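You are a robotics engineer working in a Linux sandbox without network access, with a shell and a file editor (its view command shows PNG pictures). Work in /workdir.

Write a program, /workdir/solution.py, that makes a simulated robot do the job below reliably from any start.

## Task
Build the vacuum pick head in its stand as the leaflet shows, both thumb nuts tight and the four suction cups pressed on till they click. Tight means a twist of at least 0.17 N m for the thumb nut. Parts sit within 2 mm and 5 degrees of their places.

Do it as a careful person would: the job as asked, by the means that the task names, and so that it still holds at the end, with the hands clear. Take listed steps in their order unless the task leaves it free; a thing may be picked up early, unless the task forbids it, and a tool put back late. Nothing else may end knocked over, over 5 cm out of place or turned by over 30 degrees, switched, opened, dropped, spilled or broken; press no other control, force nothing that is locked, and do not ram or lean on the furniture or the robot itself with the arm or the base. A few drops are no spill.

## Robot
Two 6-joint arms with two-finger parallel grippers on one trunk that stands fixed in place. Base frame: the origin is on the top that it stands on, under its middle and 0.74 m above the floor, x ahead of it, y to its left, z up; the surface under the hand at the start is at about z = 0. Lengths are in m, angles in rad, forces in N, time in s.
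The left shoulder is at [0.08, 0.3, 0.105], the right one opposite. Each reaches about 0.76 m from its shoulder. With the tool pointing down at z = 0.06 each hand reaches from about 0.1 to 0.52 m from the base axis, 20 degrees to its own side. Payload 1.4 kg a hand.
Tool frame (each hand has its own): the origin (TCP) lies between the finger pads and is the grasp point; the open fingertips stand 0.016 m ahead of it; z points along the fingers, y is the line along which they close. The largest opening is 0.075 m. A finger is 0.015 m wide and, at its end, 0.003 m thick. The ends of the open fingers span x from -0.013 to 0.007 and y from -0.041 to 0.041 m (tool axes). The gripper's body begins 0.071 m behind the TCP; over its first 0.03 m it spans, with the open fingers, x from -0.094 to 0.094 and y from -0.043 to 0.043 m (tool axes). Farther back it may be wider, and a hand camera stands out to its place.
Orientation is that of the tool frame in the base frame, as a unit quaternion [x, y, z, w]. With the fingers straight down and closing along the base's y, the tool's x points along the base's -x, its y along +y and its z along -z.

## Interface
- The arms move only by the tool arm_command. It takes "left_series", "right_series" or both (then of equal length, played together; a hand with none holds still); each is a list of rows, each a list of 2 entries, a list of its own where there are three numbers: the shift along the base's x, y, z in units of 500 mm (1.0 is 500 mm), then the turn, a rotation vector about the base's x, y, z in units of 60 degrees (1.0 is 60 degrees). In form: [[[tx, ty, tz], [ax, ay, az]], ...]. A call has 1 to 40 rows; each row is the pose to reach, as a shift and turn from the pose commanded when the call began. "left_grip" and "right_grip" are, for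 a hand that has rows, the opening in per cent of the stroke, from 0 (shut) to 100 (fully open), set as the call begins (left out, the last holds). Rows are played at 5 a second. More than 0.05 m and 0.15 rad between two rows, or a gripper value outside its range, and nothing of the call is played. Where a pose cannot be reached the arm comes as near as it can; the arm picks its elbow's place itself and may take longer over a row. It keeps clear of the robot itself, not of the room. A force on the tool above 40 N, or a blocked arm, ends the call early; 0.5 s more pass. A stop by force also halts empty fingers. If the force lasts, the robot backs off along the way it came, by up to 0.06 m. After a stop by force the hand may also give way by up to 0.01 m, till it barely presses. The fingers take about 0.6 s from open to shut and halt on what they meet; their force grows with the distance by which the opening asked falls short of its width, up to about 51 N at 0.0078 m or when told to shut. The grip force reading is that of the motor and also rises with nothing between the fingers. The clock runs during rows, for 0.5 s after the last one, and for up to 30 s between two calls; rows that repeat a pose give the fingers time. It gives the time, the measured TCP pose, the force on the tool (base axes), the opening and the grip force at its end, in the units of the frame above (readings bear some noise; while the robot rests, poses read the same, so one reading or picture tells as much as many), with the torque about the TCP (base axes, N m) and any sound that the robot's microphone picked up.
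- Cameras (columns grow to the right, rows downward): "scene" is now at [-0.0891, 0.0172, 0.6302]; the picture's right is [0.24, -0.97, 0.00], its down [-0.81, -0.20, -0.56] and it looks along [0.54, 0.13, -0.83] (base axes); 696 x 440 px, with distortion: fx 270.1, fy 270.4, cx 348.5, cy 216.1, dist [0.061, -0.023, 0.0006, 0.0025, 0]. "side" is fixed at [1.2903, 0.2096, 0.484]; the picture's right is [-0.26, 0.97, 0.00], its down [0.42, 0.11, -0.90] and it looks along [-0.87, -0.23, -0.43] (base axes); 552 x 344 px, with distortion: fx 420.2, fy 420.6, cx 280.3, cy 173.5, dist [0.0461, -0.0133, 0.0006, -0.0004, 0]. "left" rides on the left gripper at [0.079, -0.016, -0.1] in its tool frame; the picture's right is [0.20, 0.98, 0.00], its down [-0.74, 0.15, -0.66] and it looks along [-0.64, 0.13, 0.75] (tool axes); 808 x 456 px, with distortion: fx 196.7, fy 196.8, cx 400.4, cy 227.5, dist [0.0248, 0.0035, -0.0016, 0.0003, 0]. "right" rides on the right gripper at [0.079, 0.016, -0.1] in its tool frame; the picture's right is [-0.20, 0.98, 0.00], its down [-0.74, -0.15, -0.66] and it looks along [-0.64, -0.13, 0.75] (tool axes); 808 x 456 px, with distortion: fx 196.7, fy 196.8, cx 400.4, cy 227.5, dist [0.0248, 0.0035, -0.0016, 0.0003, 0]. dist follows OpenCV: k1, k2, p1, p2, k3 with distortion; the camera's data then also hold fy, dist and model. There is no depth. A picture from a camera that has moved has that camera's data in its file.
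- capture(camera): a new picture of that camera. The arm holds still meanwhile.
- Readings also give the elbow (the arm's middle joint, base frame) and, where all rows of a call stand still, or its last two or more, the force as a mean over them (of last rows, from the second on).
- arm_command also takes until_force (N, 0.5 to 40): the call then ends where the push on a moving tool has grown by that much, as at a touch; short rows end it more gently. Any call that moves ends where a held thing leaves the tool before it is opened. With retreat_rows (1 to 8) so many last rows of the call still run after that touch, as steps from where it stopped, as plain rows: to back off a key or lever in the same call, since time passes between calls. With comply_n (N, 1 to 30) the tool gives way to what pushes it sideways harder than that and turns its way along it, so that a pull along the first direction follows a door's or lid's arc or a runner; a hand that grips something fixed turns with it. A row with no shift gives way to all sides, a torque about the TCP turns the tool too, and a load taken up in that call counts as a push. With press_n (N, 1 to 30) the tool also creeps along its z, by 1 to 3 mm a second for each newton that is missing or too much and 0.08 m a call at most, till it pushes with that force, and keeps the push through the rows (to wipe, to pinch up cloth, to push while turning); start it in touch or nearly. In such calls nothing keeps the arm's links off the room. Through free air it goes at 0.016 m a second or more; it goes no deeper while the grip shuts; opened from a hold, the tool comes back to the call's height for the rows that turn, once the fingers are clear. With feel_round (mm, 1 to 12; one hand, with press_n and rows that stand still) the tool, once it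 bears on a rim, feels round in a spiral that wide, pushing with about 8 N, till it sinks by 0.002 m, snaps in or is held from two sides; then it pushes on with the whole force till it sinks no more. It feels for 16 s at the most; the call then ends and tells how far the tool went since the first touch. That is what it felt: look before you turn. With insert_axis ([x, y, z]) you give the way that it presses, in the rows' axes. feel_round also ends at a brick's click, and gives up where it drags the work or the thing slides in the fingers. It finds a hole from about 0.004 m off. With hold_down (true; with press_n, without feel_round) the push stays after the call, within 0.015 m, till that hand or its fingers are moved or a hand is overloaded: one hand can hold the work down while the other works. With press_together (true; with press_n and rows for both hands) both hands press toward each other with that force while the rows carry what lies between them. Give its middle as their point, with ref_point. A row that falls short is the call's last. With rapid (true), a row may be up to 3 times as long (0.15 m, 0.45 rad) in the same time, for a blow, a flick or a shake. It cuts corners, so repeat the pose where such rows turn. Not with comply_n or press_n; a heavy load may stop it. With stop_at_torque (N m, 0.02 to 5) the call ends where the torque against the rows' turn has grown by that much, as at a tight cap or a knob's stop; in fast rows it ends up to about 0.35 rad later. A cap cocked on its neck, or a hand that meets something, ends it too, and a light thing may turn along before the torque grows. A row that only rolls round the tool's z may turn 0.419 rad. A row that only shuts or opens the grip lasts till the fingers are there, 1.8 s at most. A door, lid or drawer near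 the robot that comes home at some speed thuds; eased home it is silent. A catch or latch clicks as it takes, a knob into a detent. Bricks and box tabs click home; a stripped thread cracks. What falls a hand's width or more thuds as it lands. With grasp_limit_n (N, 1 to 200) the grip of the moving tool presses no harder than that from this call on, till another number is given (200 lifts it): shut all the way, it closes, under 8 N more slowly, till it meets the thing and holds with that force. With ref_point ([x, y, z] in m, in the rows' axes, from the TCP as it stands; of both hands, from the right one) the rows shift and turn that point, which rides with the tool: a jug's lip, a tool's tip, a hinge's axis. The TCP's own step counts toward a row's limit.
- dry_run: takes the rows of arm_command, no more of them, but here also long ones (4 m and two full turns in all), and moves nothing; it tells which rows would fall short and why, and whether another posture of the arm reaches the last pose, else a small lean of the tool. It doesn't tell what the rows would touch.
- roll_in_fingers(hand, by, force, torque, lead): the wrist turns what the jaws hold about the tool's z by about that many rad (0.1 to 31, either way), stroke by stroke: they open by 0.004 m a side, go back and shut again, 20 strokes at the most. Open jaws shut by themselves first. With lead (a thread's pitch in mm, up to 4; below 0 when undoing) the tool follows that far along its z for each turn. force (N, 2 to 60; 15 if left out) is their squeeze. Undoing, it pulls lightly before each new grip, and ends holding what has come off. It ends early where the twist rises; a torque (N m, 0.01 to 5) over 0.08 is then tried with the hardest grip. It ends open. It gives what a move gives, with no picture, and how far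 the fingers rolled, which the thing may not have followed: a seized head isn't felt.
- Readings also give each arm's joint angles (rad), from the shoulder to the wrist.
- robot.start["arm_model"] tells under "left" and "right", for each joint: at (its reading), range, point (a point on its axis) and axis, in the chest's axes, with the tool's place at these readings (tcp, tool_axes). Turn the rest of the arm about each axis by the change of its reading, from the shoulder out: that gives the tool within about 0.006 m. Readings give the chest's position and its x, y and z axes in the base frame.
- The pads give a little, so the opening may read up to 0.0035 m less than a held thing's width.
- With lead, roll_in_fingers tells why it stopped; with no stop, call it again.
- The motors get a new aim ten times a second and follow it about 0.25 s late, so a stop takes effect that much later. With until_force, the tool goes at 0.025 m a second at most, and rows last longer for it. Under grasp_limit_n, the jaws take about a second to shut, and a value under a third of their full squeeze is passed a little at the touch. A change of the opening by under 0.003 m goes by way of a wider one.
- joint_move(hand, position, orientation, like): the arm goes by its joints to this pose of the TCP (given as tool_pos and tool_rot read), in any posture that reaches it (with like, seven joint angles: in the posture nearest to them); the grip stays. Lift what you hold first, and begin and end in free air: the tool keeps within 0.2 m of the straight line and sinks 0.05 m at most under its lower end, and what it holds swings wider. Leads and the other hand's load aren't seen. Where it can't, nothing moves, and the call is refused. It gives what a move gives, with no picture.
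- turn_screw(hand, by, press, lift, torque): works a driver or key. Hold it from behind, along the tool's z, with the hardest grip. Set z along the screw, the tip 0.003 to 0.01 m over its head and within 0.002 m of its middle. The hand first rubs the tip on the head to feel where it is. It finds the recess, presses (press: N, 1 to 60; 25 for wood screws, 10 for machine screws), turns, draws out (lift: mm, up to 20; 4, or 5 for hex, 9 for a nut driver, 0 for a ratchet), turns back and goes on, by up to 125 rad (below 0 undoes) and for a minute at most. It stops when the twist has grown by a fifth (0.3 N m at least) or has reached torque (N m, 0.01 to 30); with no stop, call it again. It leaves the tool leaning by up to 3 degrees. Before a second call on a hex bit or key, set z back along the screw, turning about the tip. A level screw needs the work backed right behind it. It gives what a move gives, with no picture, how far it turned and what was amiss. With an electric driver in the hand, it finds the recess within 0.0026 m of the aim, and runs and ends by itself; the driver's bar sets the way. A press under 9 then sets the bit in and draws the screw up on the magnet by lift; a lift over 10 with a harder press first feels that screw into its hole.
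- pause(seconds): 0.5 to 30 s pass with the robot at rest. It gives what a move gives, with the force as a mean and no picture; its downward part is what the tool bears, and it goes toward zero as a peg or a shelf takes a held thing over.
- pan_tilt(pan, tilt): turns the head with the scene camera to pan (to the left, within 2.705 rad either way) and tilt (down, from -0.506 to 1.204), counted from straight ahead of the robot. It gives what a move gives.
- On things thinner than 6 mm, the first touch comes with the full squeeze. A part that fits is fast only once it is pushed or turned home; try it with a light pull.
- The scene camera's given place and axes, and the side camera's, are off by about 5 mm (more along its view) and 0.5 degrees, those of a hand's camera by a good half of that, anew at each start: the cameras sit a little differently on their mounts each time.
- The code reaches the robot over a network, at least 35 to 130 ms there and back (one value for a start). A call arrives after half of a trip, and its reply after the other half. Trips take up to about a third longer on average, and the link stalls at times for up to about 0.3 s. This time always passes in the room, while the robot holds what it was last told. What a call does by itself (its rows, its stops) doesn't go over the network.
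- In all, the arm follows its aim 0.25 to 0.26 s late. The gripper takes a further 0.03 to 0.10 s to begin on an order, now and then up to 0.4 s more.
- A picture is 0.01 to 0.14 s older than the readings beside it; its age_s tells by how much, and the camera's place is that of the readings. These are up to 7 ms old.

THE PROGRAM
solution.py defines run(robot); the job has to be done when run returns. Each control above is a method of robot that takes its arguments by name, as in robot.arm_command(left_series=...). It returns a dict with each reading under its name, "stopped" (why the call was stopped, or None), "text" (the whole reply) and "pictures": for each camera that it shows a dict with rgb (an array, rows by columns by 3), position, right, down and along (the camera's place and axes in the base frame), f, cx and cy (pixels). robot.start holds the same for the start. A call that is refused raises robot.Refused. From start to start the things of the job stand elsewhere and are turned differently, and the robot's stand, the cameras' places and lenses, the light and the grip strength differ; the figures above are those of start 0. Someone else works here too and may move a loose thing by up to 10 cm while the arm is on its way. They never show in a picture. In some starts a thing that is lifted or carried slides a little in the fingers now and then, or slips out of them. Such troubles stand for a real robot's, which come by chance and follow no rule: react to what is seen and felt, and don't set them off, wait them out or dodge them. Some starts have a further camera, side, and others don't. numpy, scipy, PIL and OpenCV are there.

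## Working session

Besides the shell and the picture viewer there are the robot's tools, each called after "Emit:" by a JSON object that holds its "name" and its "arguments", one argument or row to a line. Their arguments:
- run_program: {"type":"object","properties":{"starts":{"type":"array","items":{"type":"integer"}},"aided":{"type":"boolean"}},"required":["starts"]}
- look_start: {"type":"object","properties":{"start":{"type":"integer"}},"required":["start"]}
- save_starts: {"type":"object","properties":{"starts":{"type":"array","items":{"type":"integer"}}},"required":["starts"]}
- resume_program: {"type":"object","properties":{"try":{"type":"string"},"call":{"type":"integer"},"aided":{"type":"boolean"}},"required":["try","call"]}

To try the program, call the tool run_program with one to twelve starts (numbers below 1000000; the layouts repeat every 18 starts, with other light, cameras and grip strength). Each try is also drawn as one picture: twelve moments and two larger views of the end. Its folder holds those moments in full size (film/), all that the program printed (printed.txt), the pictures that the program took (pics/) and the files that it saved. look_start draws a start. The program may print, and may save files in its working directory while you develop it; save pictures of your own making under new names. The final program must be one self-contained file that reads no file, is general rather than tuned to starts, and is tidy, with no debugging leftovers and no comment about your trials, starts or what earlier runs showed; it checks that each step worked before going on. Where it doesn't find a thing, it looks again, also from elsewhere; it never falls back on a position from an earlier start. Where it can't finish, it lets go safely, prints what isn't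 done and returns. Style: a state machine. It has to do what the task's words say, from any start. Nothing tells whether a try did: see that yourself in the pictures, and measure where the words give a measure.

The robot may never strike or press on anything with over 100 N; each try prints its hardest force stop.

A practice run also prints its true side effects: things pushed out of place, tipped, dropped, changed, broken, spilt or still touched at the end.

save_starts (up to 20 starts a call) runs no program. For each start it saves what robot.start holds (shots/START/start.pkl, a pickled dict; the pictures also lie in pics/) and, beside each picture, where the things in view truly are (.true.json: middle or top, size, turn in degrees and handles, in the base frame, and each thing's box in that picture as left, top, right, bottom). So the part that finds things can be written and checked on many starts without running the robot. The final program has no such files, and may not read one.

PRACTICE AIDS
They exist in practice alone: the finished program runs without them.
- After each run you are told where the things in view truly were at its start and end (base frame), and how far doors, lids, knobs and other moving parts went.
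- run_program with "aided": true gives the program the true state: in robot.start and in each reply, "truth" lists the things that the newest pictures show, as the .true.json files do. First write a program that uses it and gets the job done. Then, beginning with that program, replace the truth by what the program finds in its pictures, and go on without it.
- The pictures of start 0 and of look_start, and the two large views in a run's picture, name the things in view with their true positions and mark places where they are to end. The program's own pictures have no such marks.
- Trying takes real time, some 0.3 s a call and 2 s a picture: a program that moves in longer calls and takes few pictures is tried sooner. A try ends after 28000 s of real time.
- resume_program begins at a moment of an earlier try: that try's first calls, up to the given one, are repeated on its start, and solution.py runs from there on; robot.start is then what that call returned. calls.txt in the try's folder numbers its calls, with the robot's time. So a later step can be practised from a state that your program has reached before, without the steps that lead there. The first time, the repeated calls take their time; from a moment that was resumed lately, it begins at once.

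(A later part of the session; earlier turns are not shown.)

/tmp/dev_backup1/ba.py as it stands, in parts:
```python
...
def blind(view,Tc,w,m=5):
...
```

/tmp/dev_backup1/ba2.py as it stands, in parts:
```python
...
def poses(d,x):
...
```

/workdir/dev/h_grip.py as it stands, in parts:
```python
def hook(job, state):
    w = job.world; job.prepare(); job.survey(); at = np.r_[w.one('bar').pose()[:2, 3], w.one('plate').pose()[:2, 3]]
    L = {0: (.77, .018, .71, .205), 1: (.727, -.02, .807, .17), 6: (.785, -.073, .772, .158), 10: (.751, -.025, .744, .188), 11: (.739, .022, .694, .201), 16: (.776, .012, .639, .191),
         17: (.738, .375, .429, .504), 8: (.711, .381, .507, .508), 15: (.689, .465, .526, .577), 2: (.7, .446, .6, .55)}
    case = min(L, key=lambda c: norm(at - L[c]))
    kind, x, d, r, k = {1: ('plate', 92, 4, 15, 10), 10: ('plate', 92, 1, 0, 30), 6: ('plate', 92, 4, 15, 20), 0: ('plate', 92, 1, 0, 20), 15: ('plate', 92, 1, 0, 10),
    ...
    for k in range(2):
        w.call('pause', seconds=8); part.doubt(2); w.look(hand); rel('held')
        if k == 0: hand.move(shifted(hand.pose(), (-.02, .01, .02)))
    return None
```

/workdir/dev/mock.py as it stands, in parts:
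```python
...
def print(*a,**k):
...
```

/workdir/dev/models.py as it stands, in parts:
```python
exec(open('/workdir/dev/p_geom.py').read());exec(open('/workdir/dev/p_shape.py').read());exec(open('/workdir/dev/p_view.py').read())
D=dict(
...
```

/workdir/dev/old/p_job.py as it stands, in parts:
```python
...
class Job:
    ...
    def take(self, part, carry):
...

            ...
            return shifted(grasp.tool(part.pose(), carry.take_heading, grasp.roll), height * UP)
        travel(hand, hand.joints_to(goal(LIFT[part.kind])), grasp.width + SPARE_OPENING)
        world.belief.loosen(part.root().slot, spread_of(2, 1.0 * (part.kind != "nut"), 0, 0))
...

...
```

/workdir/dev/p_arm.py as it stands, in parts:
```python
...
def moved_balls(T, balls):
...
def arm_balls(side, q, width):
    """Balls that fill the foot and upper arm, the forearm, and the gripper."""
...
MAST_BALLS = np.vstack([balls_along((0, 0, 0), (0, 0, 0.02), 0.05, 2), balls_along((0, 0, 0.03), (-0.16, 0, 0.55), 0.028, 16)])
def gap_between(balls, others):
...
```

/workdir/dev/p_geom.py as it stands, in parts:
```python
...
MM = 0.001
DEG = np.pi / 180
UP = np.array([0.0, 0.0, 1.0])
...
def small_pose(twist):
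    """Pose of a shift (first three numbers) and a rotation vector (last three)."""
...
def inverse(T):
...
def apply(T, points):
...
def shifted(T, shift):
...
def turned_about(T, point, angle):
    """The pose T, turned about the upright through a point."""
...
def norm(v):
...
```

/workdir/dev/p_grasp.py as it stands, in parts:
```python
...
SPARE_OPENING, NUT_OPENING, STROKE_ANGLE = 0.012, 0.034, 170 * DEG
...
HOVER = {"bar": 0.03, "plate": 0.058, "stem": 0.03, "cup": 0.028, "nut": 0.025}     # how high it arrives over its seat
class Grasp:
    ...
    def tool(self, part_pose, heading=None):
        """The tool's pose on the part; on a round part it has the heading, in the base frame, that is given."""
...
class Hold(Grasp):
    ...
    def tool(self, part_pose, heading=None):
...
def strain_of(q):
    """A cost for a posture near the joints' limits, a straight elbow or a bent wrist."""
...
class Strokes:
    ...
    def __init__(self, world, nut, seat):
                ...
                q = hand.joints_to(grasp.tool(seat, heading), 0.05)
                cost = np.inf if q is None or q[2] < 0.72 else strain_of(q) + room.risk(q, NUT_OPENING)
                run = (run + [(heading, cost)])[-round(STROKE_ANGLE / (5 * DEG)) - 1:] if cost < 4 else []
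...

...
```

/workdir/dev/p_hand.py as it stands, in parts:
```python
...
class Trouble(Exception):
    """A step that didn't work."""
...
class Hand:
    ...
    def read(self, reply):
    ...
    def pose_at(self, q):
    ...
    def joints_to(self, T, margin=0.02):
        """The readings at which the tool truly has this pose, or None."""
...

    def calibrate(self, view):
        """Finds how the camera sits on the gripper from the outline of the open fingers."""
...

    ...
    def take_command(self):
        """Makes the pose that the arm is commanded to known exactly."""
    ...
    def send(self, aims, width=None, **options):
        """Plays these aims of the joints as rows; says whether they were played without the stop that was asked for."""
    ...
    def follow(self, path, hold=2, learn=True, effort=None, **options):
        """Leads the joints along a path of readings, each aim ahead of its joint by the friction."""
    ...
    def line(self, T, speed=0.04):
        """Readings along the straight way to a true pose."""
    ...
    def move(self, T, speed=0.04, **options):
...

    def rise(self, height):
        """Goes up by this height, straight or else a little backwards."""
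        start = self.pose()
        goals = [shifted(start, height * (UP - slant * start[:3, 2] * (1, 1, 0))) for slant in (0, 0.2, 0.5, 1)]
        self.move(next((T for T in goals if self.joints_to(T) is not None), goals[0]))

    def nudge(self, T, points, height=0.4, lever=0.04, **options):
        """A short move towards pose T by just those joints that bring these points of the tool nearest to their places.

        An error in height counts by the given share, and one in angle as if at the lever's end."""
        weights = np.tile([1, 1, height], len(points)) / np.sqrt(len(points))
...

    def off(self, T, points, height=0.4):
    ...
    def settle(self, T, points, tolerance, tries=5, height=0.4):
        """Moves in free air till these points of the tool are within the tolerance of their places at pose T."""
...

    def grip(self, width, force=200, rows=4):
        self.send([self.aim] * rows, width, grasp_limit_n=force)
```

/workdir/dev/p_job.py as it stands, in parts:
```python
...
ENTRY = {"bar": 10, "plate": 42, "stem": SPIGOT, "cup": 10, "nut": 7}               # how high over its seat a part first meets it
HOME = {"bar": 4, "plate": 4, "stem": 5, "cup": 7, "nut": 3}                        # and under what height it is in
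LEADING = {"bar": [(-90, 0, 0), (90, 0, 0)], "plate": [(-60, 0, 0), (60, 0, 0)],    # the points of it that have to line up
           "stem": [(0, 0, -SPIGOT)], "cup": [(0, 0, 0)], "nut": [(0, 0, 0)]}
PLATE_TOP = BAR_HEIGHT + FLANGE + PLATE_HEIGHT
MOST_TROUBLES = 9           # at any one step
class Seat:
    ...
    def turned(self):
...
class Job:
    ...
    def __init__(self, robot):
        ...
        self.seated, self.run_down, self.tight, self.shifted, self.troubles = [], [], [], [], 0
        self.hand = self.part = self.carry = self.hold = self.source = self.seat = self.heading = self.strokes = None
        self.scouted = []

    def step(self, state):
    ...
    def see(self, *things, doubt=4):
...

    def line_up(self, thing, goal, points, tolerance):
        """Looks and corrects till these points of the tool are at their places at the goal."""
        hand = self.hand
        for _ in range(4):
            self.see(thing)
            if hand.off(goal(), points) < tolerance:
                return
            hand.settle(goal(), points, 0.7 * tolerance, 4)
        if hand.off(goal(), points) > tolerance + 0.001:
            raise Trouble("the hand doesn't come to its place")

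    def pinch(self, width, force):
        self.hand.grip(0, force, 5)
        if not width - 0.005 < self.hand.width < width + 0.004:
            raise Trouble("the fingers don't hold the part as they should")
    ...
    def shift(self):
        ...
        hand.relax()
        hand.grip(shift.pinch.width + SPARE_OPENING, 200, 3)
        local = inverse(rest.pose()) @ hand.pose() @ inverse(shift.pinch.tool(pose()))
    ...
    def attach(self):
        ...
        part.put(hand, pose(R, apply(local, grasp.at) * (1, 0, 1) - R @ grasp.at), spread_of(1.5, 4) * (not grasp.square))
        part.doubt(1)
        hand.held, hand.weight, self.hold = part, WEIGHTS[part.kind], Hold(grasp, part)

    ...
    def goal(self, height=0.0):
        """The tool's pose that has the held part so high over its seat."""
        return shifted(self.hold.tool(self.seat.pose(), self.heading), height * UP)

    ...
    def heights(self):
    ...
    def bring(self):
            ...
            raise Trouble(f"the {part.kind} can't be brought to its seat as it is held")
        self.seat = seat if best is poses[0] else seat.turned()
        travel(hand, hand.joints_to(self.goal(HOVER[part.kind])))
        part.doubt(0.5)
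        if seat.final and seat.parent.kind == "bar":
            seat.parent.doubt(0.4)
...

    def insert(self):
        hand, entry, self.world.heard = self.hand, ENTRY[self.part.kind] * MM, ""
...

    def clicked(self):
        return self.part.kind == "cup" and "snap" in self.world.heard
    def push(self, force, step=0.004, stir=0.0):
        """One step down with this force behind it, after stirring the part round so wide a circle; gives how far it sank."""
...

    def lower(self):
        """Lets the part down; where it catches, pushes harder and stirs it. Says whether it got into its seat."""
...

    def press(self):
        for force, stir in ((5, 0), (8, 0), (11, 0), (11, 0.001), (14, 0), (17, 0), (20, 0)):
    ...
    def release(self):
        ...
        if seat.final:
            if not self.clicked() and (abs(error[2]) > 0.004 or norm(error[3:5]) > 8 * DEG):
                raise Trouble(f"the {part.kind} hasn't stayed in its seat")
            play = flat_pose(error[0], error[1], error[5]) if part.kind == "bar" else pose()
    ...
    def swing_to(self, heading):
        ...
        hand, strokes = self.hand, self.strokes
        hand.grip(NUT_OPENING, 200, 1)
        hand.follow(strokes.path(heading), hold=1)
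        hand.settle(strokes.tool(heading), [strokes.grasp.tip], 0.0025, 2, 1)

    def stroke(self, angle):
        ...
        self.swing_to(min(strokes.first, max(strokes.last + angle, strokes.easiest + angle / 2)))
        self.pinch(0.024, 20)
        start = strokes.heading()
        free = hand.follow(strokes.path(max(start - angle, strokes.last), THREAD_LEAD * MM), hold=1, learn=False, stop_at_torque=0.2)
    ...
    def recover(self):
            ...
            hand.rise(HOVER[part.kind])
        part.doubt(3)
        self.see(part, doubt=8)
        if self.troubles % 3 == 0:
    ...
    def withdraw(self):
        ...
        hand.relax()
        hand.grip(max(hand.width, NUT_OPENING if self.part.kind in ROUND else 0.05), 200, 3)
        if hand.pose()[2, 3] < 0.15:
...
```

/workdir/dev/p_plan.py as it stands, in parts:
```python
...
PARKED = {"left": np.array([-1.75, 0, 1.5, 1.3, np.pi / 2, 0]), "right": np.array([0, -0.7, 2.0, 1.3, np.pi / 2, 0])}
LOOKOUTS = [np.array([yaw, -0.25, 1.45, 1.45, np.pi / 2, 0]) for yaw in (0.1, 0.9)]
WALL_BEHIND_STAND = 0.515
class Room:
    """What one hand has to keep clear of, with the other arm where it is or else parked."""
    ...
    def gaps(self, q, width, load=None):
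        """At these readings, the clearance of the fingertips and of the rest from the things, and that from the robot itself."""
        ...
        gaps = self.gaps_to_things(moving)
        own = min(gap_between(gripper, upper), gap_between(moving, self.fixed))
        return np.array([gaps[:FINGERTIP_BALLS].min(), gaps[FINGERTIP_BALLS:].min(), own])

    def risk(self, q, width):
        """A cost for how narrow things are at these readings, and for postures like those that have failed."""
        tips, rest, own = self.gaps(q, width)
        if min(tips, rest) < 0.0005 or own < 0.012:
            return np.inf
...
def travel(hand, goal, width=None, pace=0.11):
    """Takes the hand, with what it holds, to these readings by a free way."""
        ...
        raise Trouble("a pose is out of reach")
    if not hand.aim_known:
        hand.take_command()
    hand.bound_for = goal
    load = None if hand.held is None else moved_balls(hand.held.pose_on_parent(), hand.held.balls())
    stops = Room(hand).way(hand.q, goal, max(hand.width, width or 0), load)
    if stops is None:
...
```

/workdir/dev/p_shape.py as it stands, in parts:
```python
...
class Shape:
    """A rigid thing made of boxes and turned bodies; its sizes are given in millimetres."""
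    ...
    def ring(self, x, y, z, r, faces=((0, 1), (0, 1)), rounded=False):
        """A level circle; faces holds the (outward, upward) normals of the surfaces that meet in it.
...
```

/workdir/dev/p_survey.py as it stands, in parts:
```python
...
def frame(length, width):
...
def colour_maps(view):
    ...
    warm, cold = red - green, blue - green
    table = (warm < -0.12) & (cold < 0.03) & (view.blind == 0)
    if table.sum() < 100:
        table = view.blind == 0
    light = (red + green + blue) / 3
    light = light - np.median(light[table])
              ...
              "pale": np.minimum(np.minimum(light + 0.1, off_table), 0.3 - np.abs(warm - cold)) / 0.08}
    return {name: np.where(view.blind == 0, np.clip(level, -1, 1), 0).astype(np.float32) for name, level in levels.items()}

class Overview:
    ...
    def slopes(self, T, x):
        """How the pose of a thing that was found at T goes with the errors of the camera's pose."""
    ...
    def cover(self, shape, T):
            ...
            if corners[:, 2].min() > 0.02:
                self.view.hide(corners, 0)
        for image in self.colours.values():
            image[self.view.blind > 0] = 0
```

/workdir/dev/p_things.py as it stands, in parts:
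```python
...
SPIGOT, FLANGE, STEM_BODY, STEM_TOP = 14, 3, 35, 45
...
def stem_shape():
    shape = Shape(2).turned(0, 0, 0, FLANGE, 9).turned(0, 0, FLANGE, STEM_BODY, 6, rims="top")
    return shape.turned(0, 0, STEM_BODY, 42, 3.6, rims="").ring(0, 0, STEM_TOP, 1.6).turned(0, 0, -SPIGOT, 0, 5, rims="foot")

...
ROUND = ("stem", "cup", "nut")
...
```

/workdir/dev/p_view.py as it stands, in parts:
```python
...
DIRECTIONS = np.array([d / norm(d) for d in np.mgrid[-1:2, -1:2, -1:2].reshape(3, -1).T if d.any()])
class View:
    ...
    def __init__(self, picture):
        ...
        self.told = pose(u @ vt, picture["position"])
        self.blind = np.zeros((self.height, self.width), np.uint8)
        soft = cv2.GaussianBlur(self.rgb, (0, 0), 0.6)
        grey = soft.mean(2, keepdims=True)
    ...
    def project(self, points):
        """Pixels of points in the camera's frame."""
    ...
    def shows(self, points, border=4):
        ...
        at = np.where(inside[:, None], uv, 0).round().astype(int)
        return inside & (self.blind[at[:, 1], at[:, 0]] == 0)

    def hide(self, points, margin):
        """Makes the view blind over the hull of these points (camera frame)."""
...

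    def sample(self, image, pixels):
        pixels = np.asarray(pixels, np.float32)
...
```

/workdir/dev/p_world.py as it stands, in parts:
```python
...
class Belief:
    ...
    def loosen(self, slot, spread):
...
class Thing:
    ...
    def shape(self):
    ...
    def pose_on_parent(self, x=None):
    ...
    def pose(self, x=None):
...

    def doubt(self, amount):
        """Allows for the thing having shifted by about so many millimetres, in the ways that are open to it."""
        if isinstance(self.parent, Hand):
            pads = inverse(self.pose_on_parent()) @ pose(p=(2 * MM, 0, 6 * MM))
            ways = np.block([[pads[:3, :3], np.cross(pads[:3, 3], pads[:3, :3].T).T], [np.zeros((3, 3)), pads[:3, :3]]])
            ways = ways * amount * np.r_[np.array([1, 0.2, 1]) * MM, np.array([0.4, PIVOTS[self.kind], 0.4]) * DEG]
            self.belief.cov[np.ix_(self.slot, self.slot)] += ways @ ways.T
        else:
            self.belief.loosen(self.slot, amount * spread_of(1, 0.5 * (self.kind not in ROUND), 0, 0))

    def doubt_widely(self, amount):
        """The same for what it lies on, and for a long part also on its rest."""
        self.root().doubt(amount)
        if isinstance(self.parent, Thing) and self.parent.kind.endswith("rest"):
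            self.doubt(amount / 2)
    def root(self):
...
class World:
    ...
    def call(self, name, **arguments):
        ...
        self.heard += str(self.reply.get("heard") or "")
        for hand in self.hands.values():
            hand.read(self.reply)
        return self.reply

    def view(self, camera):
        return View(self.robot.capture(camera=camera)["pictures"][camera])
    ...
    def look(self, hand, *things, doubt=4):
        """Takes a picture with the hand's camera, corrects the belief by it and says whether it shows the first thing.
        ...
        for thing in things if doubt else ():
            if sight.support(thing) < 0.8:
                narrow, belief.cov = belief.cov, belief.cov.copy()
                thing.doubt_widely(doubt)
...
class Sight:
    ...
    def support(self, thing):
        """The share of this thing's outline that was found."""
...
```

```bash
cd /workdir/runs/024_start15; grep -n '^===' trace.txt | awk '{print $2,$3,$4,$5}' | tr '\n' ';' | cut -c1-6000; echo; cat ../../dev/tr.sh; grep -n -B12 -A12 'twist' trace.txt | cut -c1-260 | head -90
```

```text
prepare #0 t0 real0;survey #8 t16 real21;choose #9 t16 real118;scout #9 t16 real128;choose #11 t44 real157;approach #11 t44 real163;take #22 t64 real201;bring #26 t70 real219;insert #30 t88 real379;release #40 t106 real814;choose #45 t121 real841;approach #45 t121 real843;take #54 t148 real882;bring #58 t157 real902;insert #62 t173 real931;release #86 t249 real1112;choose #91 t261 real1134;approach #91 t261 real1136;take #97 t280 real1162;bring #101 t320 real1625;insert #105 t333 real1648;release #122 t366 real1708;choose #127 t377 real1728;approach #127 t377 real1730;take #133 t395 real1755;bring #137 t405 real1774;insert #141 t419 real1800;release #151 t439 real1838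;choose #156 t450 real1858;approach #156 t450 real1859;take #173 t487 real1907;bring #177 t497 real1921;insert #181 t510 real1942;release #193 t535 real1983;choose #198 t546 real2001;approach #198 t546 real2002;take #210 t575 real2035;bring #214 t584 real2050;insert #218 t596 real2071;release #233 t624 real2121;choose #238 t636 real2142;approach #238 t636 real2144;take #244 t656 real2168;bring #248 t667 real2183;insert #252 t680 real2202;release #261 t698 real2234;choose #266 t709 real2255;reach_nut #266 t709 real2255;screw #270 t722 real2272;leave_nut #332 t994 real2664;choose #337 t1007 real2684;approach #337 t1007 real2686;take #344 t1032 real2713;recover #348 t1041 real2728;recover #350 t1045 real2736;recover #352 t1050 real2744;bring #354 t1054 real2752;insert #358 t1064 real2767;release #365 t1077 real2787;choose #370 t1087 real2802;approach #370 t1087 real2805;take #379 t1110 real2834;bring #383 t1120 real2848;insert #387 t1134 real2867;recover #439 t1264 real3204;bring #441 t1269 real3213;insert #445 t1281 real3235;release #452 t1294 real3266;choose #457 t1306 real3285;reach_nut #457 t1306 real3285;screw #466 t1327 real3311;tighten #533 t1582 real3813;leave_nut #555 t1645 real3977;choose #560 t1652 real3997;reach_nut #560 t1652 real3997;tighten #566 t1667 real4021;leave_nut #579 t1703 real4109;choose #584 t1710 real4130;approach #584 t1710 real4132;take #594 t1740 real4180;bring #598 t1750 real4200;insert #602 t1763 real4230;press #609 t1779 real4270;release #609 t1779 real4270;choose #614 t1790 real4300;approach #614 t1790 real4302;take #624 t1818 real4347;bring #628 t1828 real4366;insert #632 t1841 real4393;press #644 t1864 real4447;release #644 t1864 real4447;choose #649 t1876 real4475;approach #649 t1876 real4476;take #655 t1894 real4505;bring #659 t1904 real4524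;insert #663 t1916 real4549;press #669 t1928 real4580;release #669 t1928 real4580;choose #674 t1939 real4608;approach #674 t1939 real4609;take #682 t1964 real4649;bring #686 t1974 real4672;insert #690 t1988 real4701;press #701 t2010 real4756;release #701 t2010 real4756;choose #706 t2020 real4785;finish #706 t2020 real4785;END None #707 t2033;

#!/bin/bash
# tr.sh RUN FROM TO : short trace
awk "/=== $2/,/=== $3/" /workdir/runs/$1*/trace.txt | grep -v "miss\[" | sed 's/dq\[[^]]*\] //; s/ x\[[^]]*\]//; s/ cpu.*//' | cut -c1-150
1055-  #544 arm_command !! stopped in row 10 (left hand): the torque grew by the amount asked; the commanded pose is now the measured one ['stopped in row 10 (left hand): the torque grew by the amount asked; the commanded pose is now the measured one']
1056-  #544 t1624 l n25 p[472.1 337.7 99.6] dq[15 10 -12 -129 -79 -888] lag[0 -1 -1 1 1 2] F[1 -0 2] w22.7 {'stop_at_torque': 0.2}
1057-   stroke False 51 0.11
1058-  #545 t1625 l n1 p[471.6 336.7 99.6] dq[-0 0 -1 7 6 40] lag[1 -2 -0 -6 -5 -38] F[-2 -0 -1] w33.4 {'grasp_limit_n': 200}
1059-  #546 t1627 l n2 p[467.4 334.4 98.5] dq[3 -2 8 11 -8 -0] lag[7 -26 4 2 -8 -40] F[8 2 1] w33.4
1060-  #547 t1629 l n2 p[469.5 333.7 99.0] dq[0 -2 1 -10 -5 0] lag[5 -29 3 -15 -6 -46] F[8 2 2] w33.4
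1061-      nudge[-3.2 -0.7 -2.3] -> [-0.9 -1.6 -1.8] [-0.6 0.2 1.5]
1062-  #548 t1631 l n2 p[470.3 334.4 101.1] dq[-0 -6 1 -4 8 -2] lag[5 -25 2 -14 13 -49] F[8 0 3] w33.4
1063-      nudge[-0.9 -1.6 -1.8] -> [0.0 -0.7 0.2] [-0.3 -0.3 1.5]
1064-  #549 t1633 l n5 p[469.9 334.7 101.2] dq[2 -0 -0 2 5 0] lag[4 -25 2 -16 7 -49] F[6 2 1] w22.4 {'grasp_limit_n': 45}
1065-  #550 t1635 l n3 p[469.9 334.8 101.2] dq[-0 0 -0 -0 -4 -0] lag[6 -20 2 -13 -5 -46] F[5 2 -1] w22.4
1066-      miss[0.1 0.0 -0.0] [0.0 -0.0 0.3]
1067:   twist 0.1 0.0
1068-  #551 t1637 l n3 p[470.1 334.8 101.1] dq[0 0 -0 -0 -0 -2] lag[7 -19 2 -13 -11 -55] F[5 2 0] w22.4
1069-      miss[0.1 -0.0 -0.1] [0.0 -0.0 0.3]
1070:   twist 0.2 0.0
1071-  #552 t1639 l n3 p[470.1 334.7 101.1] dq[0 -1 2 -2 -0 -0] lag[8 -17 -1 -12 -13 -65] F[6 1 1] w22.4
1072-      miss[0.0 -0.1 -0.0] [-0.0 -0.1 0.3]
1073:   twist 0.3 0.0
1074-  #553 t1641 l n3 p[470.1 334.5 101.0] dq[-0 0 -0 -0 -1 -3] lag[10 -16 -1 -13 -13 -73] F[6 1 1] w22.4
1075-      miss[0.0 -0.1 -0.1] [-0.0 0.0 0.2]
1076:   twist 0.4 0.1
1077-  #554 t1643 l n3 p[470.1 334.6 101.0] dq[0 0 -0 -0 -0 -2] lag[11 -15 -1 -13 -14 -73] F[4 2 2] w22.4
1078-      miss[-0.0 0.0 0.0] [0.0 0.0 0.2]
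1079:   twist 0.4 0.1
1080-  #555 t1645 l n3 p[470.2 334.5 101.1] dq[0 1 -1 0 -0 -3] lag[12 -14 -1 -14 -14 -72] F[-2 3 0] w22.4
1081-      miss[0.1 -0.1 0.1] [0.0 0.0 0.1]
1082:   twist 0.4 0.2
1083-=== leave_nut #555 t1645 real3977
1084-  #556 t1647 l n1 p[470.1 334.4 101.1] dq[0 -1 1 -1 2 3] lag[5 -13 -2 -10 -8 -27] F[2 1 -0] w22.4
1085-  #557 t1648 l n1 p[470.3 334.3 101.1] dq[-0 0 -0 -0 0 7] lag[6 -13 -2 -10 -8 -34] F[3 0 0] w33.5 {'grasp_limit_n': 200}
1086-  #558 t1650 l n2 p[469.2 334.2 100.1] dq[-2 4 -3 7 -2 0] lag[4 23 -20 5 -8 -56] F[-7 -0 -2] w33.5
1087-  #559 t1652 l n5 p[469.8 334.1 119.9] dq[1 26 -119 104 -1 -7] lag[0 11 -9 -5 -7 -53] F[-10 -0 -4] w33.5
1088-      miss[-0.6 -1.0 -2.9] [-0.3 0.8 1.2]
1089-  #560 LOOK l True sup0.84 z1.6 jump[-1.1 -1.5 0.2][-0.3 0.1 -0.0] pl0.5 st0.9 st1.0 ba0.8 nu0.9 cpu0.8
1090-      sees nut s0.95 at[470.5 335.1 78.5] up[-0.1 0.0] yaw45.6 x[0.3 -0.2 0.3 0.3 0.3 -0.0] true[462 327 87] yaw26.0 tilt0 err[8.5 8.1 -0.5]
1091-nut at 0.07
1092-=== choose #560 t1652 real3997
1093-=== reach_nut #560 t1652 real3997
1094-strokes left 5 47 -123 47
--
1104-=== tighten #566 t1667 real4021
1105-  #567 t1671 l n1 p[348.1 209.1 100.4] dq[-3 2 -1 -1 0 -1] lag[2 -23 13 -7 6 8] F[5 -1 1] w33.5 {'grasp_limit_n': 200}
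1106-  #568 t1673 l n2 p[347.4 209.9 99.9] dq[-0 0 2 1 5 -11] lag[1 -25 15 -11 11 -12] F[6 -3 1] w33.5
1107-  #569 t1676 l n5 p[348.6 209.8 100.0] dq[2 -2 2 -7 0 -5] lag[-0 -23 13 -3 11 -7] F[6 -2 2] w23.2 {'grasp_limit_n': 20}
1108-  #570 arm_command !! stopped in row 13 (left hand): the torque grew by the amount asked; the commanded pose is now the measured one ['stopped in row 13 (left hand): the torque grew by the amount asked; the commanded pose is now the measured one']
1109-  #570 t1682 l n25 p[348.5 210.3 100.3] dq[99 40 -48 -39 -95 -1208] lag[0 -2 0 -1 1 -1] F[0 0 0] w23.2 {'stop_at_torque': 0.2}
1110-   stroke False 75 0.59
1111-  #571 t1684 l n1 p[348.0 208.6 100.1] dq[2 1 -0 -1 4 35] lag[-1 -3 0 0 -4 -36] F[1 -0 2] w33.3 {'grasp_limit_n': 200}
1112-  #572 t1688 l n12 p[345.6 208.9 98.8] dq[-103 -48 62 44 87 1225] lag[-5 -14 1 8 13 -27] F[6 -3 2] w33.3
1113-  #573 t1691 l n5 p[346.3 208.5 99.2] dq[-0 -1 -0 -1 -0 11] lag[-5 -13 1 9 13 -38] F[4 -3 0] w22.7 {'grasp_limit_n': 45}
1114-  #574 t1693 l n3 p[346.6 208.4 99.1] dq[1 1 -0 -1 -1 2] lag[-1 0 -9 2 6 -37] F[4 -1 -0] w22.7
1115-      miss[0.3 -0.1 -0.1] [-0.0 -0.0 0.4]
1116:   twist 0.1 -0.1
1117-  #575 t1695 l n3 p[346.6 208.4 98.9] dq[2 0 0 0 -0 0] lag[-1 13 -15 -3 1 -46] F[-3 1 1] w22.7
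1118-      miss[-0.1 0.0 -0.1] [0.0 0.0 0.3]
1119:   twist 0.2 -0.0
1120-  #576 t1697 l n3 p[346.7 208.4 98.9] dq[-1 1 -1 0 -2 -2] lag[3 16 -14 -9 -2 -54] F[-2 1 0] w22.7
1121-      miss[0.1 -0.0 -0.0] [0.0 0.0 0.3]
1122:   twist 0.3 -0.0
1123-  #577 t1699 l n3 p[346.7 208.0 98.9] dq[3 0 -0 -1 0 -2] lag[3 16 -14 -8 -8 -63] F[-1 1 0] w22.7
1124-      miss[0.1 -0.4 -0.1] [-0.0 -0.0 0.2]
1125:   twist 0.4 0.1
1126-  #578 t1701 l n3 p[346.7 207.9 98.9] dq[0 0 -0 -0 -0 -2] lag[5 17 -14 -9 -13 -61] F[-2 1 1] w22.7
1127-      miss[-0.0 -0.1 -0.0] [0.0 0.0 0.2]
1128:   twist 0.4 0.1
1129-  #579 t1703 l n3 p[346.6 207.8 98.9] dq[-0 -0 0 0 -2 -1] lag[8 17 -14 -9 -11 -61] F[-2 0 1] w22.7
1130-      miss[-0.1 -0.2 0.1] [-0.1 0.0 0.2]
1131:   twist 0.4 0.1
1132-=== leave_nut #579 t1703 real4109
1133-  #580 t1704 l n1 p[346.6 207.8 99.0] dq[0 -0 -0 0 2 5] lag[4 13 -12 -7 -10 -18] F[-1 1 -0] w22.7
1134-  #581 t1706 l n1 p[347.0 206.6 99.1] dq[-1 0 0 0 -6 19] lag[4 13 -12 -7 -5 -37] F[-0 1 1] w33.6 {'grasp_limit_n': 200}
1135-  #582 t1708 l n2 p[346.0 209.0 99.2] dq[-7 0 -1 3 7 -33] lag[-3 20 -23 7 16 -55] F[-3 1 -1] w33.6
1136-  #583 t1710 l n5 p[346.4 210.1 119.4] dq[5 0 -81 84 8 -11] lag[3 3 -28 10 10 -53] F[-2 1 -4] w33.6
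1137-      miss[-0.9 0.3 -3.0] [0.3 0.4 1.7]
1138-  #584 LOOK l True sup0.86 z1.4 jump[-1.0 -0.4 0.4][-0.0 0.0 -0.2] pl0.9 st0.8 st0.9 st0.9 ba0.9 nu0.9 cpu0.9
1139-      sees nut s0.92 at[346.9 209.1 78.7] up[-0.1 0.0] yaw45.5 x[-0.1 0.0 0.8 -0.2 0.8 -0.0] true[337 203 87] yaw-73.0 tilt0 err[9.9 6.1 -0.3]
1140-nut at 0.59
1141-=== choose #584 t1710 real4130
1142-carry cup left 1.86 [0. 0. 8.] 15 0.1 True Carry 1.9
1143-=== approach #584 t1710 real4132
```

```bash
cd /workdir/dev; cat mock.py fake.py | cut -c1-260; cat lib.py
```

```text
# a kinematic stand-in for the robot: finds Python errors and planning failures without the simulator
exec(open('/workdir/dev/lib.py').read());exec(open('/workdir/dev/fake.py').read())
import traceback
VERB='-v' in sys.argv
_p=print
def print(*a,**k):
    if VERB or not str(a[0]).startswith((' ','seated','nut at','carry','strokes')): _p(*a,**k)
    elif a[0]=='carry': _p(f'{a[1][:2]}{a[2][0]}{a[3]:.1f}p{a[5]}'+(f'{a[4]}'.replace('.','').replace('  ',' ')+'*'*(not a[7]) +(f'SHIFT(was {a[9]})' if a[8]=='Shift' else '') if a[1] in('bar','plate') else ''),end=' ')
    elif a[0]=='strokes': _p(f'T{a[1][0]}p{a[2]}:{a[3]-a[4]}',end=' ')
ROWS=[0,0]
def send(self,aims,width=None,**o):
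    ROWS[0]+=len(aims)+3
    w=self.world;w.reply={'text':'snap','stopped':None};w.heard='snap'*(STATE[0]=='press')
    if width is not None: self.width=width if width>0 else (JOB.carry.grasp.width if STATE[0]=='take' else JOB.carry.pinch.width if STATE[0]=='shift' else .023)
    self.aim=aims[-1];return True
def follow(self,path,hold=2,learn=True,effort=None,width=None,**o):
    self.send(list(path)+[path[-1]]*hold,width)
    if STATE[0] in('insert','press') and effort is not None:
        old=self.q;self.q=path[-1];d=JOB.heights().min()
        if d<0: self.q=self.joints_to(shifted(self.pose(),-d*UP),0)
    elif 'stop_at_torque' in o and JOB.clearance()<0: return False
    elif effort is None or STATE[0]=='shift': self.q=path[-1]
    return True
def look(self,*a,**k): ROWS[1]+=1;return True
Job.recover=lambda s:None;Hand.send=send;Hand.follow=follow;World.look=look;Hand.take_command=lambda s:None
for s in [int(a) for a in sys.argv[1:] if a!='-v']:
    w=fake_world(s);w.robot.Refused=KeyError;JOB=Job.__new__(Job);r=FakeRobot();r.start=start(s);Job.__init__(JOB,r);JOB.world=w;t=time.time();ROWS[:]=0,0
    for h in w.hands.values(): h.q=PARKED[h.side].copy();h.aim=h.q
    STATE=['choose'];_p(s,end=': ')
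    try:
        while STATE[0]: last=STATE[0];STATE[0]=JOB.step(STATE[0])
    except Exception: traceback.print_exc()
    _p('END',last,f'cpu{time.time()-t:.0f} move{ROWS[0]/5:.0f} looks{ROWS[1]}',flush=True)
STAND={9:(.195,.07,-90),13:(.195,.07,-90),14:(.195,.07,-90),2:(.4,.265,-135),3:(.4,.265,-135),4:(.4,.265,-135),5:(.4,.265,-135),8:(.4,.265,-135),12:(.4,.265,-135),15:(.4,.265,-135),17:(.4,.265,-135),7:(.33,.335,-135),
 0:(.52,.045,180),1:(.52,.045,180),6:(.52,.045,180),10:(.52,.045,180),11:(.47,.105,180),16:(.47,.105,180)}
LEAF={9:(.55,-.04,-90),13:(.555,0,-91),14:(.56,0.01,-82),2:(.623,-.011,224),4:(.537,-.024,224),5:(.63,.015,240),8:(.6,0,217),12:(.554,-.062,236),15:(.736,.093,237)}
class FakeRobot: pass
def fake_world(s,park=True):
    r=FakeRobot();r.start=start(s);w=World(r);z=np.zeros(6)
    def add(kind,x,y,yaw):
        t=w.add(kind,None,flat_pose(x,y,yaw*DEG),z)
        for k,T in LOADS[kind]: w.add(k,t,T,z)
    add('stand',*STAND[s]);N={'leaflet':'leaflet','keeper plate':'plate rest','vacuum bar':'bar rest','stem block':'block','peg board':'board','thumb nut':'nut'}
    for t in truth(s):
        if t['name'] in N: add(N[t['name']],*t['centre'][:2],t['yaw'])
    if not w.one('leaflet'): add('leaflet',*LEAF[s])
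    if not w.one('board'): add('board',.215,.035,39)
    if park:
        for h in w.hands.values(): h.q=np.array([-1.0,-0.9,2.3,0.3,1.57,0])
    return w
import sys,os,glob,pickle,json,time
sys.path.insert(0,'/workdir/dev')
from util import load_pic,montage,crop
PARTS=[l.strip() for l in open('/workdir/dev/parts.txt') if l.strip()]
for _p in PARTS:
    exec(compile(open(f'/workdir/dev/{_p}.py').read(),f'/workdir/dev/{_p}.py','exec'))
np.set_printoptions(precision=4,suppress=True,linewidth=200)
def truth(s):
    T={}
    for f in glob.glob(f'/workdir/shots/{s}/pics/*.true.json'):
        for t in json.load(open(f))['things']: T[(t['name'],tuple(t['centre']))]=t
    return list(T.values())
def start(s): return pickle.load(open(f'/workdir/shots/{s}/start.pkl','rb'))
def load_ck(run,n):
    import ckpt;ckpt.G.update(globals());ckpt.G['_robot']=None
    return ckpt.load(glob.glob(f'/workdir/runs/{run}*/ck{n:04d}.pkl')[0])
```

```bash
cd /workdir/dev; mkdir -p old/v24; cp p_*.py old/v24/; python3 - <<'E'
import re
def sub(f,a,b,n=1):
    s=open(f).read();assert s.count(a)>=1,(f,a);assert n==0 or s.count(a)==n,(f,a,s.count(a));open(f,'w').write(s.replace(a,b))
# A
sub('p_view.py',"        self.blind = np.zeros((self.height, self.width), np.uint8)\n","        self.clear = np.full((self.height, self.width), np.inf, np.float32)     # how deep the view is free at each pixel\n")
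sub('p_view.py',"(self.blind[at[:, 1], at[:, 0]] == 0)","(points[:, 2] < self.clear[at[:, 1], at[:, 0]])")
s=open('p_view.py').read();a=s.index("    def hide(self");b=s.index("    def sample(")
s=s[:a]+'''    def hide(self, points, depth=0.0):
        """Makes the view blind, from this depth on, over the hull of these points (camera frame)."""
        cv2.fillConvexPoly(self.clear, cv2.convexHull(self.project(points).round().astype(np.int32)), float(depth))

    def hide_balls(self, balls):
        """Makes the view blind behind these balls (camera frame)."""
        for ball in sorted(balls[balls[:, 2] > balls[:, 3] + 0.02], key=lambda ball: ball[3] - ball[2]):
            self.hide(ball[:3] + ball[3] * DIRECTIONS, ball[2] - ball[3])

'''+s[b:];open('p_view.py','w').write(s)
sub('p_survey.py',"    table = (warm < -0.12) & (cold < 0.03) & (view.blind == 0)\n    if table.sum() < 100:\n        table = view.blind == 0\n","    free = np.isinf(view.clear)\n    table = (warm < -0.12) & (cold < 0.03) & free\n    if table.sum() < 100:\n        table = free\n")
sub('p_survey.py',"np.where(view.blind == 0,","np.where(free,")
sub('p_survey.py',"self.view.hide(corners, 0)","self.view.hide(corners)")
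sub('p_survey.py',"image[self.view.blind > 0] = 0","image[np.isfinite(self.view.clear)] = 0")
sub('p_world.py','''        for hand in self.hands.values():
            balls = arm_balls(hand.side, hand.q, hand.width)
            view.hide_balls(moved_balls(inverse(camera), balls[0] if hand is but else np.vstack(balls)))
        view.hide_balls(moved_balls(inverse(camera), MAST_BALLS))
''','''        balls = [MAST_BALLS]
        for hand in self.hands.values():
            balls += arm_balls(hand.side, hand.q, hand.width)[:1 if hand is but else 3]
        view.hide_balls(moved_balls(inverse(camera), np.vstack(balls)))
''')
# B
sub('p_things.py','''    shape = Shape(2).turned(0, 0, 0, FLANGE, 9).turned(0, 0, FLANGE, STEM_BODY, 6, rims="top")
''','''    shape = Shape(2).turned(0, 0, 0, FLANGE + 0.5, 9).turned(0, 0, FLANGE, STEM_BODY, 6, rims="top")
    for height in (-8.0, -10.1):        # the sealing ring
        shape.ring(0, 0, height, 5.1, ((1, 0), (1, 0)))
''')
# C
sub('p_world.py','''    def doubt(self, amount):
        """Allows for the thing having shifted by about so many millimetres, in the ways that are open to it."""
''','''    def doubt(self, amount, sideways=0.3):
        """Allows for the thing having shifted by about so many millimetres, in the ways that are open to it.

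        In the fingers it slides up or down, and sideways only by the given share of that."""
''')
sub('p_world.py',"np.array([1, 0.2, 1]) * MM,","np.array([sideways, 0.2, sideways]) * MM,")
sub('p_world.py',"+= ways @ ways.T\n","+= ways @ ways.T\n            self.belief.loosen(self.slot[2:3], [amount * MM * np.sqrt(1 - sideways ** 2)])\n")
sub('p_world.py',"        self.root().doubt(amount)\n","        self.root().doubt(amount, 1.0)\n")
sub('p_world.py',"            if sight.support(thing) < 0.8:\n","            if sight.support(thing) < (0.62 if thing.kind == \"stem\" and thing.parent is hand else 0.8):\n")
sub('p_job.py',"        part.doubt(1)\n        hand.held,","        part.doubt(1, 1.0)\n        hand.held,")
sub('p_job.py',"        part.doubt(3)\n        self.see(part, doubt=8)","        part.doubt(2)\n        self.see(part, doubt=8)")
# I rise
s=open('p_hand.py').read();a=s.index("    def rise(");b=s.index("    def nudge(")
s=s[:a]+'''    def rise(self, height):
        """Goes straight up by this height; where the tool can't keep its lean on the way, the lean gives."""
        try:
            path = self.line(shifted(self.pose(), height * UP))
        except Trouble:
            step = np.linalg.pinv(self.slopes(np.zeros(3))[:3]) @ (height * UP)
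            path = list(np.linspace(self.q, self.q + step, 7)[1:])
        self.follow(path)

'''+s[b:];open('p_hand.py','w').write(s)
sub('p_hand.py',"def grip(self, width, force=200, rows=4):\n        self.send([self.aim] * rows,","def grip(self, width, force=200, rows=2):\n        self.send([self.aim] * rows,")
# J, H, G
sub('p_plan.py',"[yaw, -0.25, 1.45, 1.45, np.pi / 2, 0]","[yaw, -0.35, 1.7, 1.48, np.pi / 2, 0]")
sub('p_plan.py',"own = min(gap_between(gripper, upper), gap_between(moving, self.fixed))","own = min(gap_between(gripper, upper[:4]) - 0.03, gap_between(gripper, upper) - 0.01, gap_between(moving, self.fixed))")
sub('p_plan.py','''    def risk(self, q, width):
        """A cost for how narrow things are at these readings, and for postures like those that have failed."""
        tips, rest, own = self.gaps(q, width)
''','''    def risk(self, q, width, sway=0.0):
        """A cost for how narrow things are at these readings, and for postures like those that have failed."""
        tips, rest, own = self.gaps(q, width) - (0, sway, 0)
''')
sub('p_grasp.py',"room.risk(q, NUT_OPENING)","room.risk(q, NUT_OPENING, 0.006)")
# job
sub('p_job.py',"self.seat = self.heading = self.strokes = None\n","self.seat = self.heading = self.strokes = None\n        self.spot = np.zeros(3)\n")
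s=open('p_job.py').read();a=s.index("    def line_up(");b=s.index("    def pinch(")
s=s[:a]+'''    def line_up(self, thing, goal, points, tolerance):
        """Looks and corrects till these points of the tool are at their places at the goal."""
        hand = self.hand
        for _ in range(3):
            self.see(thing)
            near = hand.off(goal(), points) < 2.5 * tolerance
            if hand.settle(goal(), points, tolerance, 3) and near:
                return
        if hand.off(goal(), points) > tolerance + 0.0015:
            raise Trouble("the hand doesn't come to its place")

'''+s[b:]
s=s.replace('''    def pinch(self, width, force):
        self.hand.grip(0, force, 5)
''','''    def pinch(self, width, force, rows=4):
        self.hand.grip(0, force, rows)
''')
s=s.replace("return shifted(self.hold.tool(self.seat.pose(), self.heading), height * UP)","return shifted(self.hold.tool(self.seat.pose(), self.heading), self.spot + height * UP)")
s=s.replace('''        self.seat = seat if best is poses[0] else seat.turned()
        travel(hand, hand.joints_to(self.goal(HOVER[part.kind])))
        part.doubt(0.5)
''','''        self.seat, self.spot = seat if best is poses[0] else seat.turned(), np.zeros(3)
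        if seat.final and part.kind not in ROUND:
            self.peek()
        travel(hand, hand.joints_to(self.goal(HOVER[part.kind])))
        part.doubt(0.5)
''')
a=s.index("    def insert(");b=s.index("    def clicked(")
s=s[:a]+'''    def peek(self):
        """Looks at the stand from beside the seat, since from right above it a long part hides most of it."""
        hand, above = self.hand, self.goal(HOVER[self.part.kind] + 0.012)
        room, load = Room(hand), hand.load()
        tools = [turned_about(shifted(above, side * aside * above[:3, 1]), self.seat.pose()[:3, 3], turn)
                 for side, (aside, turn) in product((-1, 1), ((0.045, 0), (0.02, 0.4), (0.02, -0.4)))]
        postures = [q for q in (hand.joints_to(tool, 0.04) for tool in tools) if q is not None and room.gaps(q, hand.width, load).min() > 0.012]
        if postures:
            travel(hand, min(postures, key=lambda q: strain_of(q) + room.risk(q, hand.width)))
            self.part.doubt(0.5)
            self.see(self.part, self.seat.parent.root())

    def next_spot(self, failed):
        """Where to try, off the seat's seen place: the likeliest spot after tries at these readings have landed on its rim."""
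        hand, points, size = self.hand, self.points(), PLAY[self.part.kind] * MM
        grid = np.mgrid[-4:4.1:0.25, -4:4.1:0.25, :1].reshape(3, -1).T * size
        odds = np.exp(-0.5 * np.sum((grid / (1.5 * size)) ** 2, axis=1))

        def catch(spot):
            return np.exp(-(np.linalg.norm((grid - spot)[:, :2], axis=1) / size) ** 4)

        for q in failed:
            odds *= 1 - 0.85 * catch((apply(hand.pose_at(q), points) - apply(self.goal(), points)).mean(0) + self.spot)
        return max(grid, key=lambda spot: catch(spot) @ odds)

    def insert(self):
        hand, entry, failed, self.world.heard = self.hand, ENTRY[self.part.kind] * MM, [], ""
        for _ in range(7):
            hand.nudge(self.goal(entry + 0.004), self.points())
            self.line_up(self.part, lambda: self.goal(entry + 0.003), self.points(), 0.9 * PLAY[self.part.kind] * MM)
            if self.lower():
                return "press" if self.part.kind == "cup" and self.seat.final else "release"
            failed.append(hand.q + hand.slack)
            hand.move(self.goal(entry + 0.007))
            self.part.doubt(0.7)
            self.see(self.part)
            self.spot = self.next_spot(failed)
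            print("  spot", (self.spot / MM).round(1))
        raise Trouble(f"the {self.part.kind} doesn't go into its seat")

'''+s[b:]
a=s.index("    def lower(");b=s.index("    def press(")
s=s[:a]+'''    def sink(self, rim, home):
        """Lets the part down till it stops; where it catches, pushes harder, and under the rim also stirs it."""
        caught = 0
        for _ in range(40):
            stir = min(caught - 1.5, 3.5) * MM if caught > 2 else 0.0
            sank = self.push(2 * min(caught, 2), 0.006 if self.part.kind == "plate" else 0.004, stir)
            caught = caught + 1 if sank < 0.001 else min(caught, 1) if sank > 0.003 else caught
            top = self.heights().max()
            if self.clicked() or caught > (1 if top < home - 0.001 else 6 if top < rim else 2):
                return

    def lower(self):
        """Says whether the part could be let down into its seat."""
        rim, home = (ENTRY[self.part.kind] - 3) * MM, HOME[self.part.kind] * MM
        for _ in range(2):
            self.sink(rim, home)
            self.part.doubt(0.5)
            self.world.look(self.hand, self.part)
            print("  depth", (self.heights() / MM).round(1))
            if self.clicked() or not home <= self.heights().max() < rim:
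                break
        return self.clicked() or self.heights().max() < home

'''+s[b:]
s=s.replace('''            if not self.clicked() and (abs(error[2]) > 0.004 or norm(error[3:5]) > 8 * DEG):
''','''            points = np.array(LEADING[part.kind]) * MM
            rise = (apply(small_pose(error), points) - points)[:, 2]
            if not self.clicked() and (np.abs(rise).max() > 0.004 or norm(error[3:5]) > 8 * DEG):
''')
s=s.replace('''PLATE_TOP = BAR''','''PLAY = {"bar": 1.6, "plate": 1.4, "stem": 1.1, "cup": 1.4, "nut": 1.1}                # how far off it still finds its way in
PLATE_TOP = BAR''')
s=s.replace('''        hand.grip(NUT_OPENING, 200, 1)
        hand.follow(strokes.path(heading), hold=1)
''','''        if not hand.aim_known:
            hand.grip(NUT_OPENING, 200, 1)
            hand.take_command()
        hand.follow([hand.q + hand.slack] * 2 + strokes.path(heading), hold=1, width=NUT_OPENING, grasp_limit_n=200)
''')
s=s.replace("        self.pinch(0.024, 20)\n","        self.pinch(0.024, 20, 2)\n")
s=s.replace("SPARE_OPENING, 200, 3)","SPARE_OPENING)").replace("else 0.05), 200, 3)","else 0.05))")
open('p_job.py','w').write(s)
sub('p_plan.py',"    load = None if hand.held is None else moved_balls(hand.held.pose_on_parent(), hand.held.balls())\n","")
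sub('p_plan.py',"max(hand.width, width or 0), load)","max(hand.width, width or 0), hand.load())")
sub('p_hand.py',"    def calibrate(",'''    def load(self):
        """Balls that fill what the hand holds, in the tool's frame."""
        return None if self.held is None else moved_balls(self.held.pose_on_parent(), self.held.balls())

    def calibrate(''')
E
grep -n "blind" *.py | cut -c1-140; (OMP_NUM_THREADS=1 python3 mock.py 0 11 9 13 14 16 > /tmp/m1.txt 2>&1 &) ; OMP_NUM_THREADS=1 python3 mock.py 1 2 7 15 6 10 ; sleep 20; cat /tmp/m1.txt
```

```text
ba.py:9:def blind(view,Tc,w,m=5):
ba.py:18:        cv2.fillConvexPoly(view.blind,cv2.convexHull(uv.round().astype(np.int32)),1)
ba.py:19:    view.blind=cv2.dilate(view.blind,np.ones((2*m+1,2*m+1),np.uint8))
ba.py:22:    b=cv2.resize(view.blind,None,fx=s,fy=s,interpolation=cv2.INTER_NEAREST)
ba.py:47:            t=time.time();v=View(load_pic(f));blind(v,mount(h),w)
ba2.py:14:    d['v']=View(load_pic(d['f']));blind(d['v'],mount(d['h']),d['w'])
ov.py:5:    g=GG[d['st']];v=View(load_pic(d['f']));blind(v,mount(d['h']),d['w'])
p_survey.py:46:    """How much each pixel is (1) or isn't (-1) of each colour; 0 where the view is blind."""
p_view.py:49:        """Makes the view blind, from this depth on, over the hull of these points (camera frame)."""
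p_view.py:53:        """Makes the view blind behind these balls (camera frame)."""
1: bar7.9p59[40 0 10] bar7.9p59[40 0 10] stl2.5p45 stl2.5p45 stl2.3p45 stl2.2p40 stl2.2p35 pll10.9p53[92 0 3]*SHIFT(was inf) pll6.0p53[55 0 3] nul2.2p25 Tlp20:160 nul4.3p45 reach_nut: no hand can turn the nut
END recover cpu57 move440 looks105
2: bal4.7p50[0 0 5] bal4.7p50[0 0 5] stl1.7p20 stl1.9p20 stl2.0p25 stl1.9p20 pll6.4p56[20 0 3] nul1.8p10 Tlp10:170 choose: no hand can carry the nut
END recover cpu30 move387 looks89
7: bal4.7p25[20 4 5]* bal4.7p25[20 4 5]* stl1.7p30 stl1.8p25 stl1.8p15 stl1.6p15 pll2.6p35[0 0 3] nur3.7p50 scout: a pose is out of reach
END recover cpu24 move208 looks69
15: bal4.1p50[0 0 5] bal4.1p50[0 0 5] stl1.9p25 stl2.1p20 stl2.0p15 stl1.8p20 pll2.6p35[0 0 3] nul1.8p10 Tlp10:170 nul3.0p30 Tlp10:170 Tlp10:170 cul1.7p15 cul1.8p15 cul1.8p10 cul1.8p10 END finish cpu50 move811 looks156
6: bar8.9p65[48 0 8] bar8.9p65[48 0 8] stl2.5p50 stl2.5p50 stl2.3p45 stl2.2p40 stl2.1p30 pll5.6p53[44 0 3] nul2.2p25 Tlp20:160 nul4.1p45 reach_nut: no hand can turn the nut
END recover cpu53 move423 looks101
10: bar8.3p62[48 0 5] bar8.3p62[48 0 5] stl2.7p45 stl2.7p45 stl2.5p40 stl2.3p40 stl2.1p30 pll9.6p50[92 0 3]*SHIFT(was inf) pll4.5p53[20 0 3] nul2.1p25 Tlp20:160 nul4.0p45 reach_nut: no hand can turn the nut
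END recover cpu54 move436 looks105
0: bal12.8p59[78 0 8]*SHIFT(was 13.0) bal12.8p59[78 0 8]*SHIFT(was 13.0) bal8.1p59[48 0 8] stl2.5p45 stl2.3p40 stl2.2p40 stl2.2p30 pll7.3p50[25 1 0]* nul2.1p25 Tlp20:160 nul4.1p45 reach_nut: no hand can turn the nut
END recover cpu50 move426 looks104
11: bal10.8p56[20 -4 5]* bal10.8p56[20 -4 5]* stl2.2p35 stl2.1p35 stl2.1p30 stl2.3p20 pll3.5p50[20 0 3] nul2.2p10 Tlp15:170 nul3.0p40 Tlp35:90 Tlp15:170 cul2.4p35 cul2.2p30 cul2.1p25 cul1.9p20 END finish cpu59 move849 looks156
9: bal1.2p10[0 0 5] bal1.2p10[0 0 5] str1.9p25 str1.9p25 str1.9p20 str1.9p15 str1.6p10 pll2.1p10[0 0 3] nur1.8p10 Tlp5:170 nul3.2p40 Tlp5:170 Tlp5:170 cur2.3p25 cur2.7p20 cur3.0p-10 cur2.7p-10 END finish cpu65 move887 looks157
13: bal1.2p10[0 0 5] bal1.2p10[0 0 5] str1.9p20 str1.9p20 str1.9p20 str1.9p15 str1.7p10 pll2.1p10[0 0 3] nul2.1p20 Tlp5:170 nul2.4p10 Tlp5:170 Tlp5:170 cul2.0p20 cur2.1p20 cur2.2p10 cur2.4p10 END finish cpu50 move855 looks157
14: bal1.2p10[0 0 5] bal1.2p10[0 0 5] str1.9p25 str1.9p25 str1.9p25 str1.8p20 str1.6p15 pll3.7p0[-32  0  3] nul2.7p30 Tlp5:170 nur5.2p-25 Tlp5:170 Tlp5:170 cur2.1p25 cur2.0p20 cur1.9p15 cur1.8p10 END finish cpu48 move869 looks156
```

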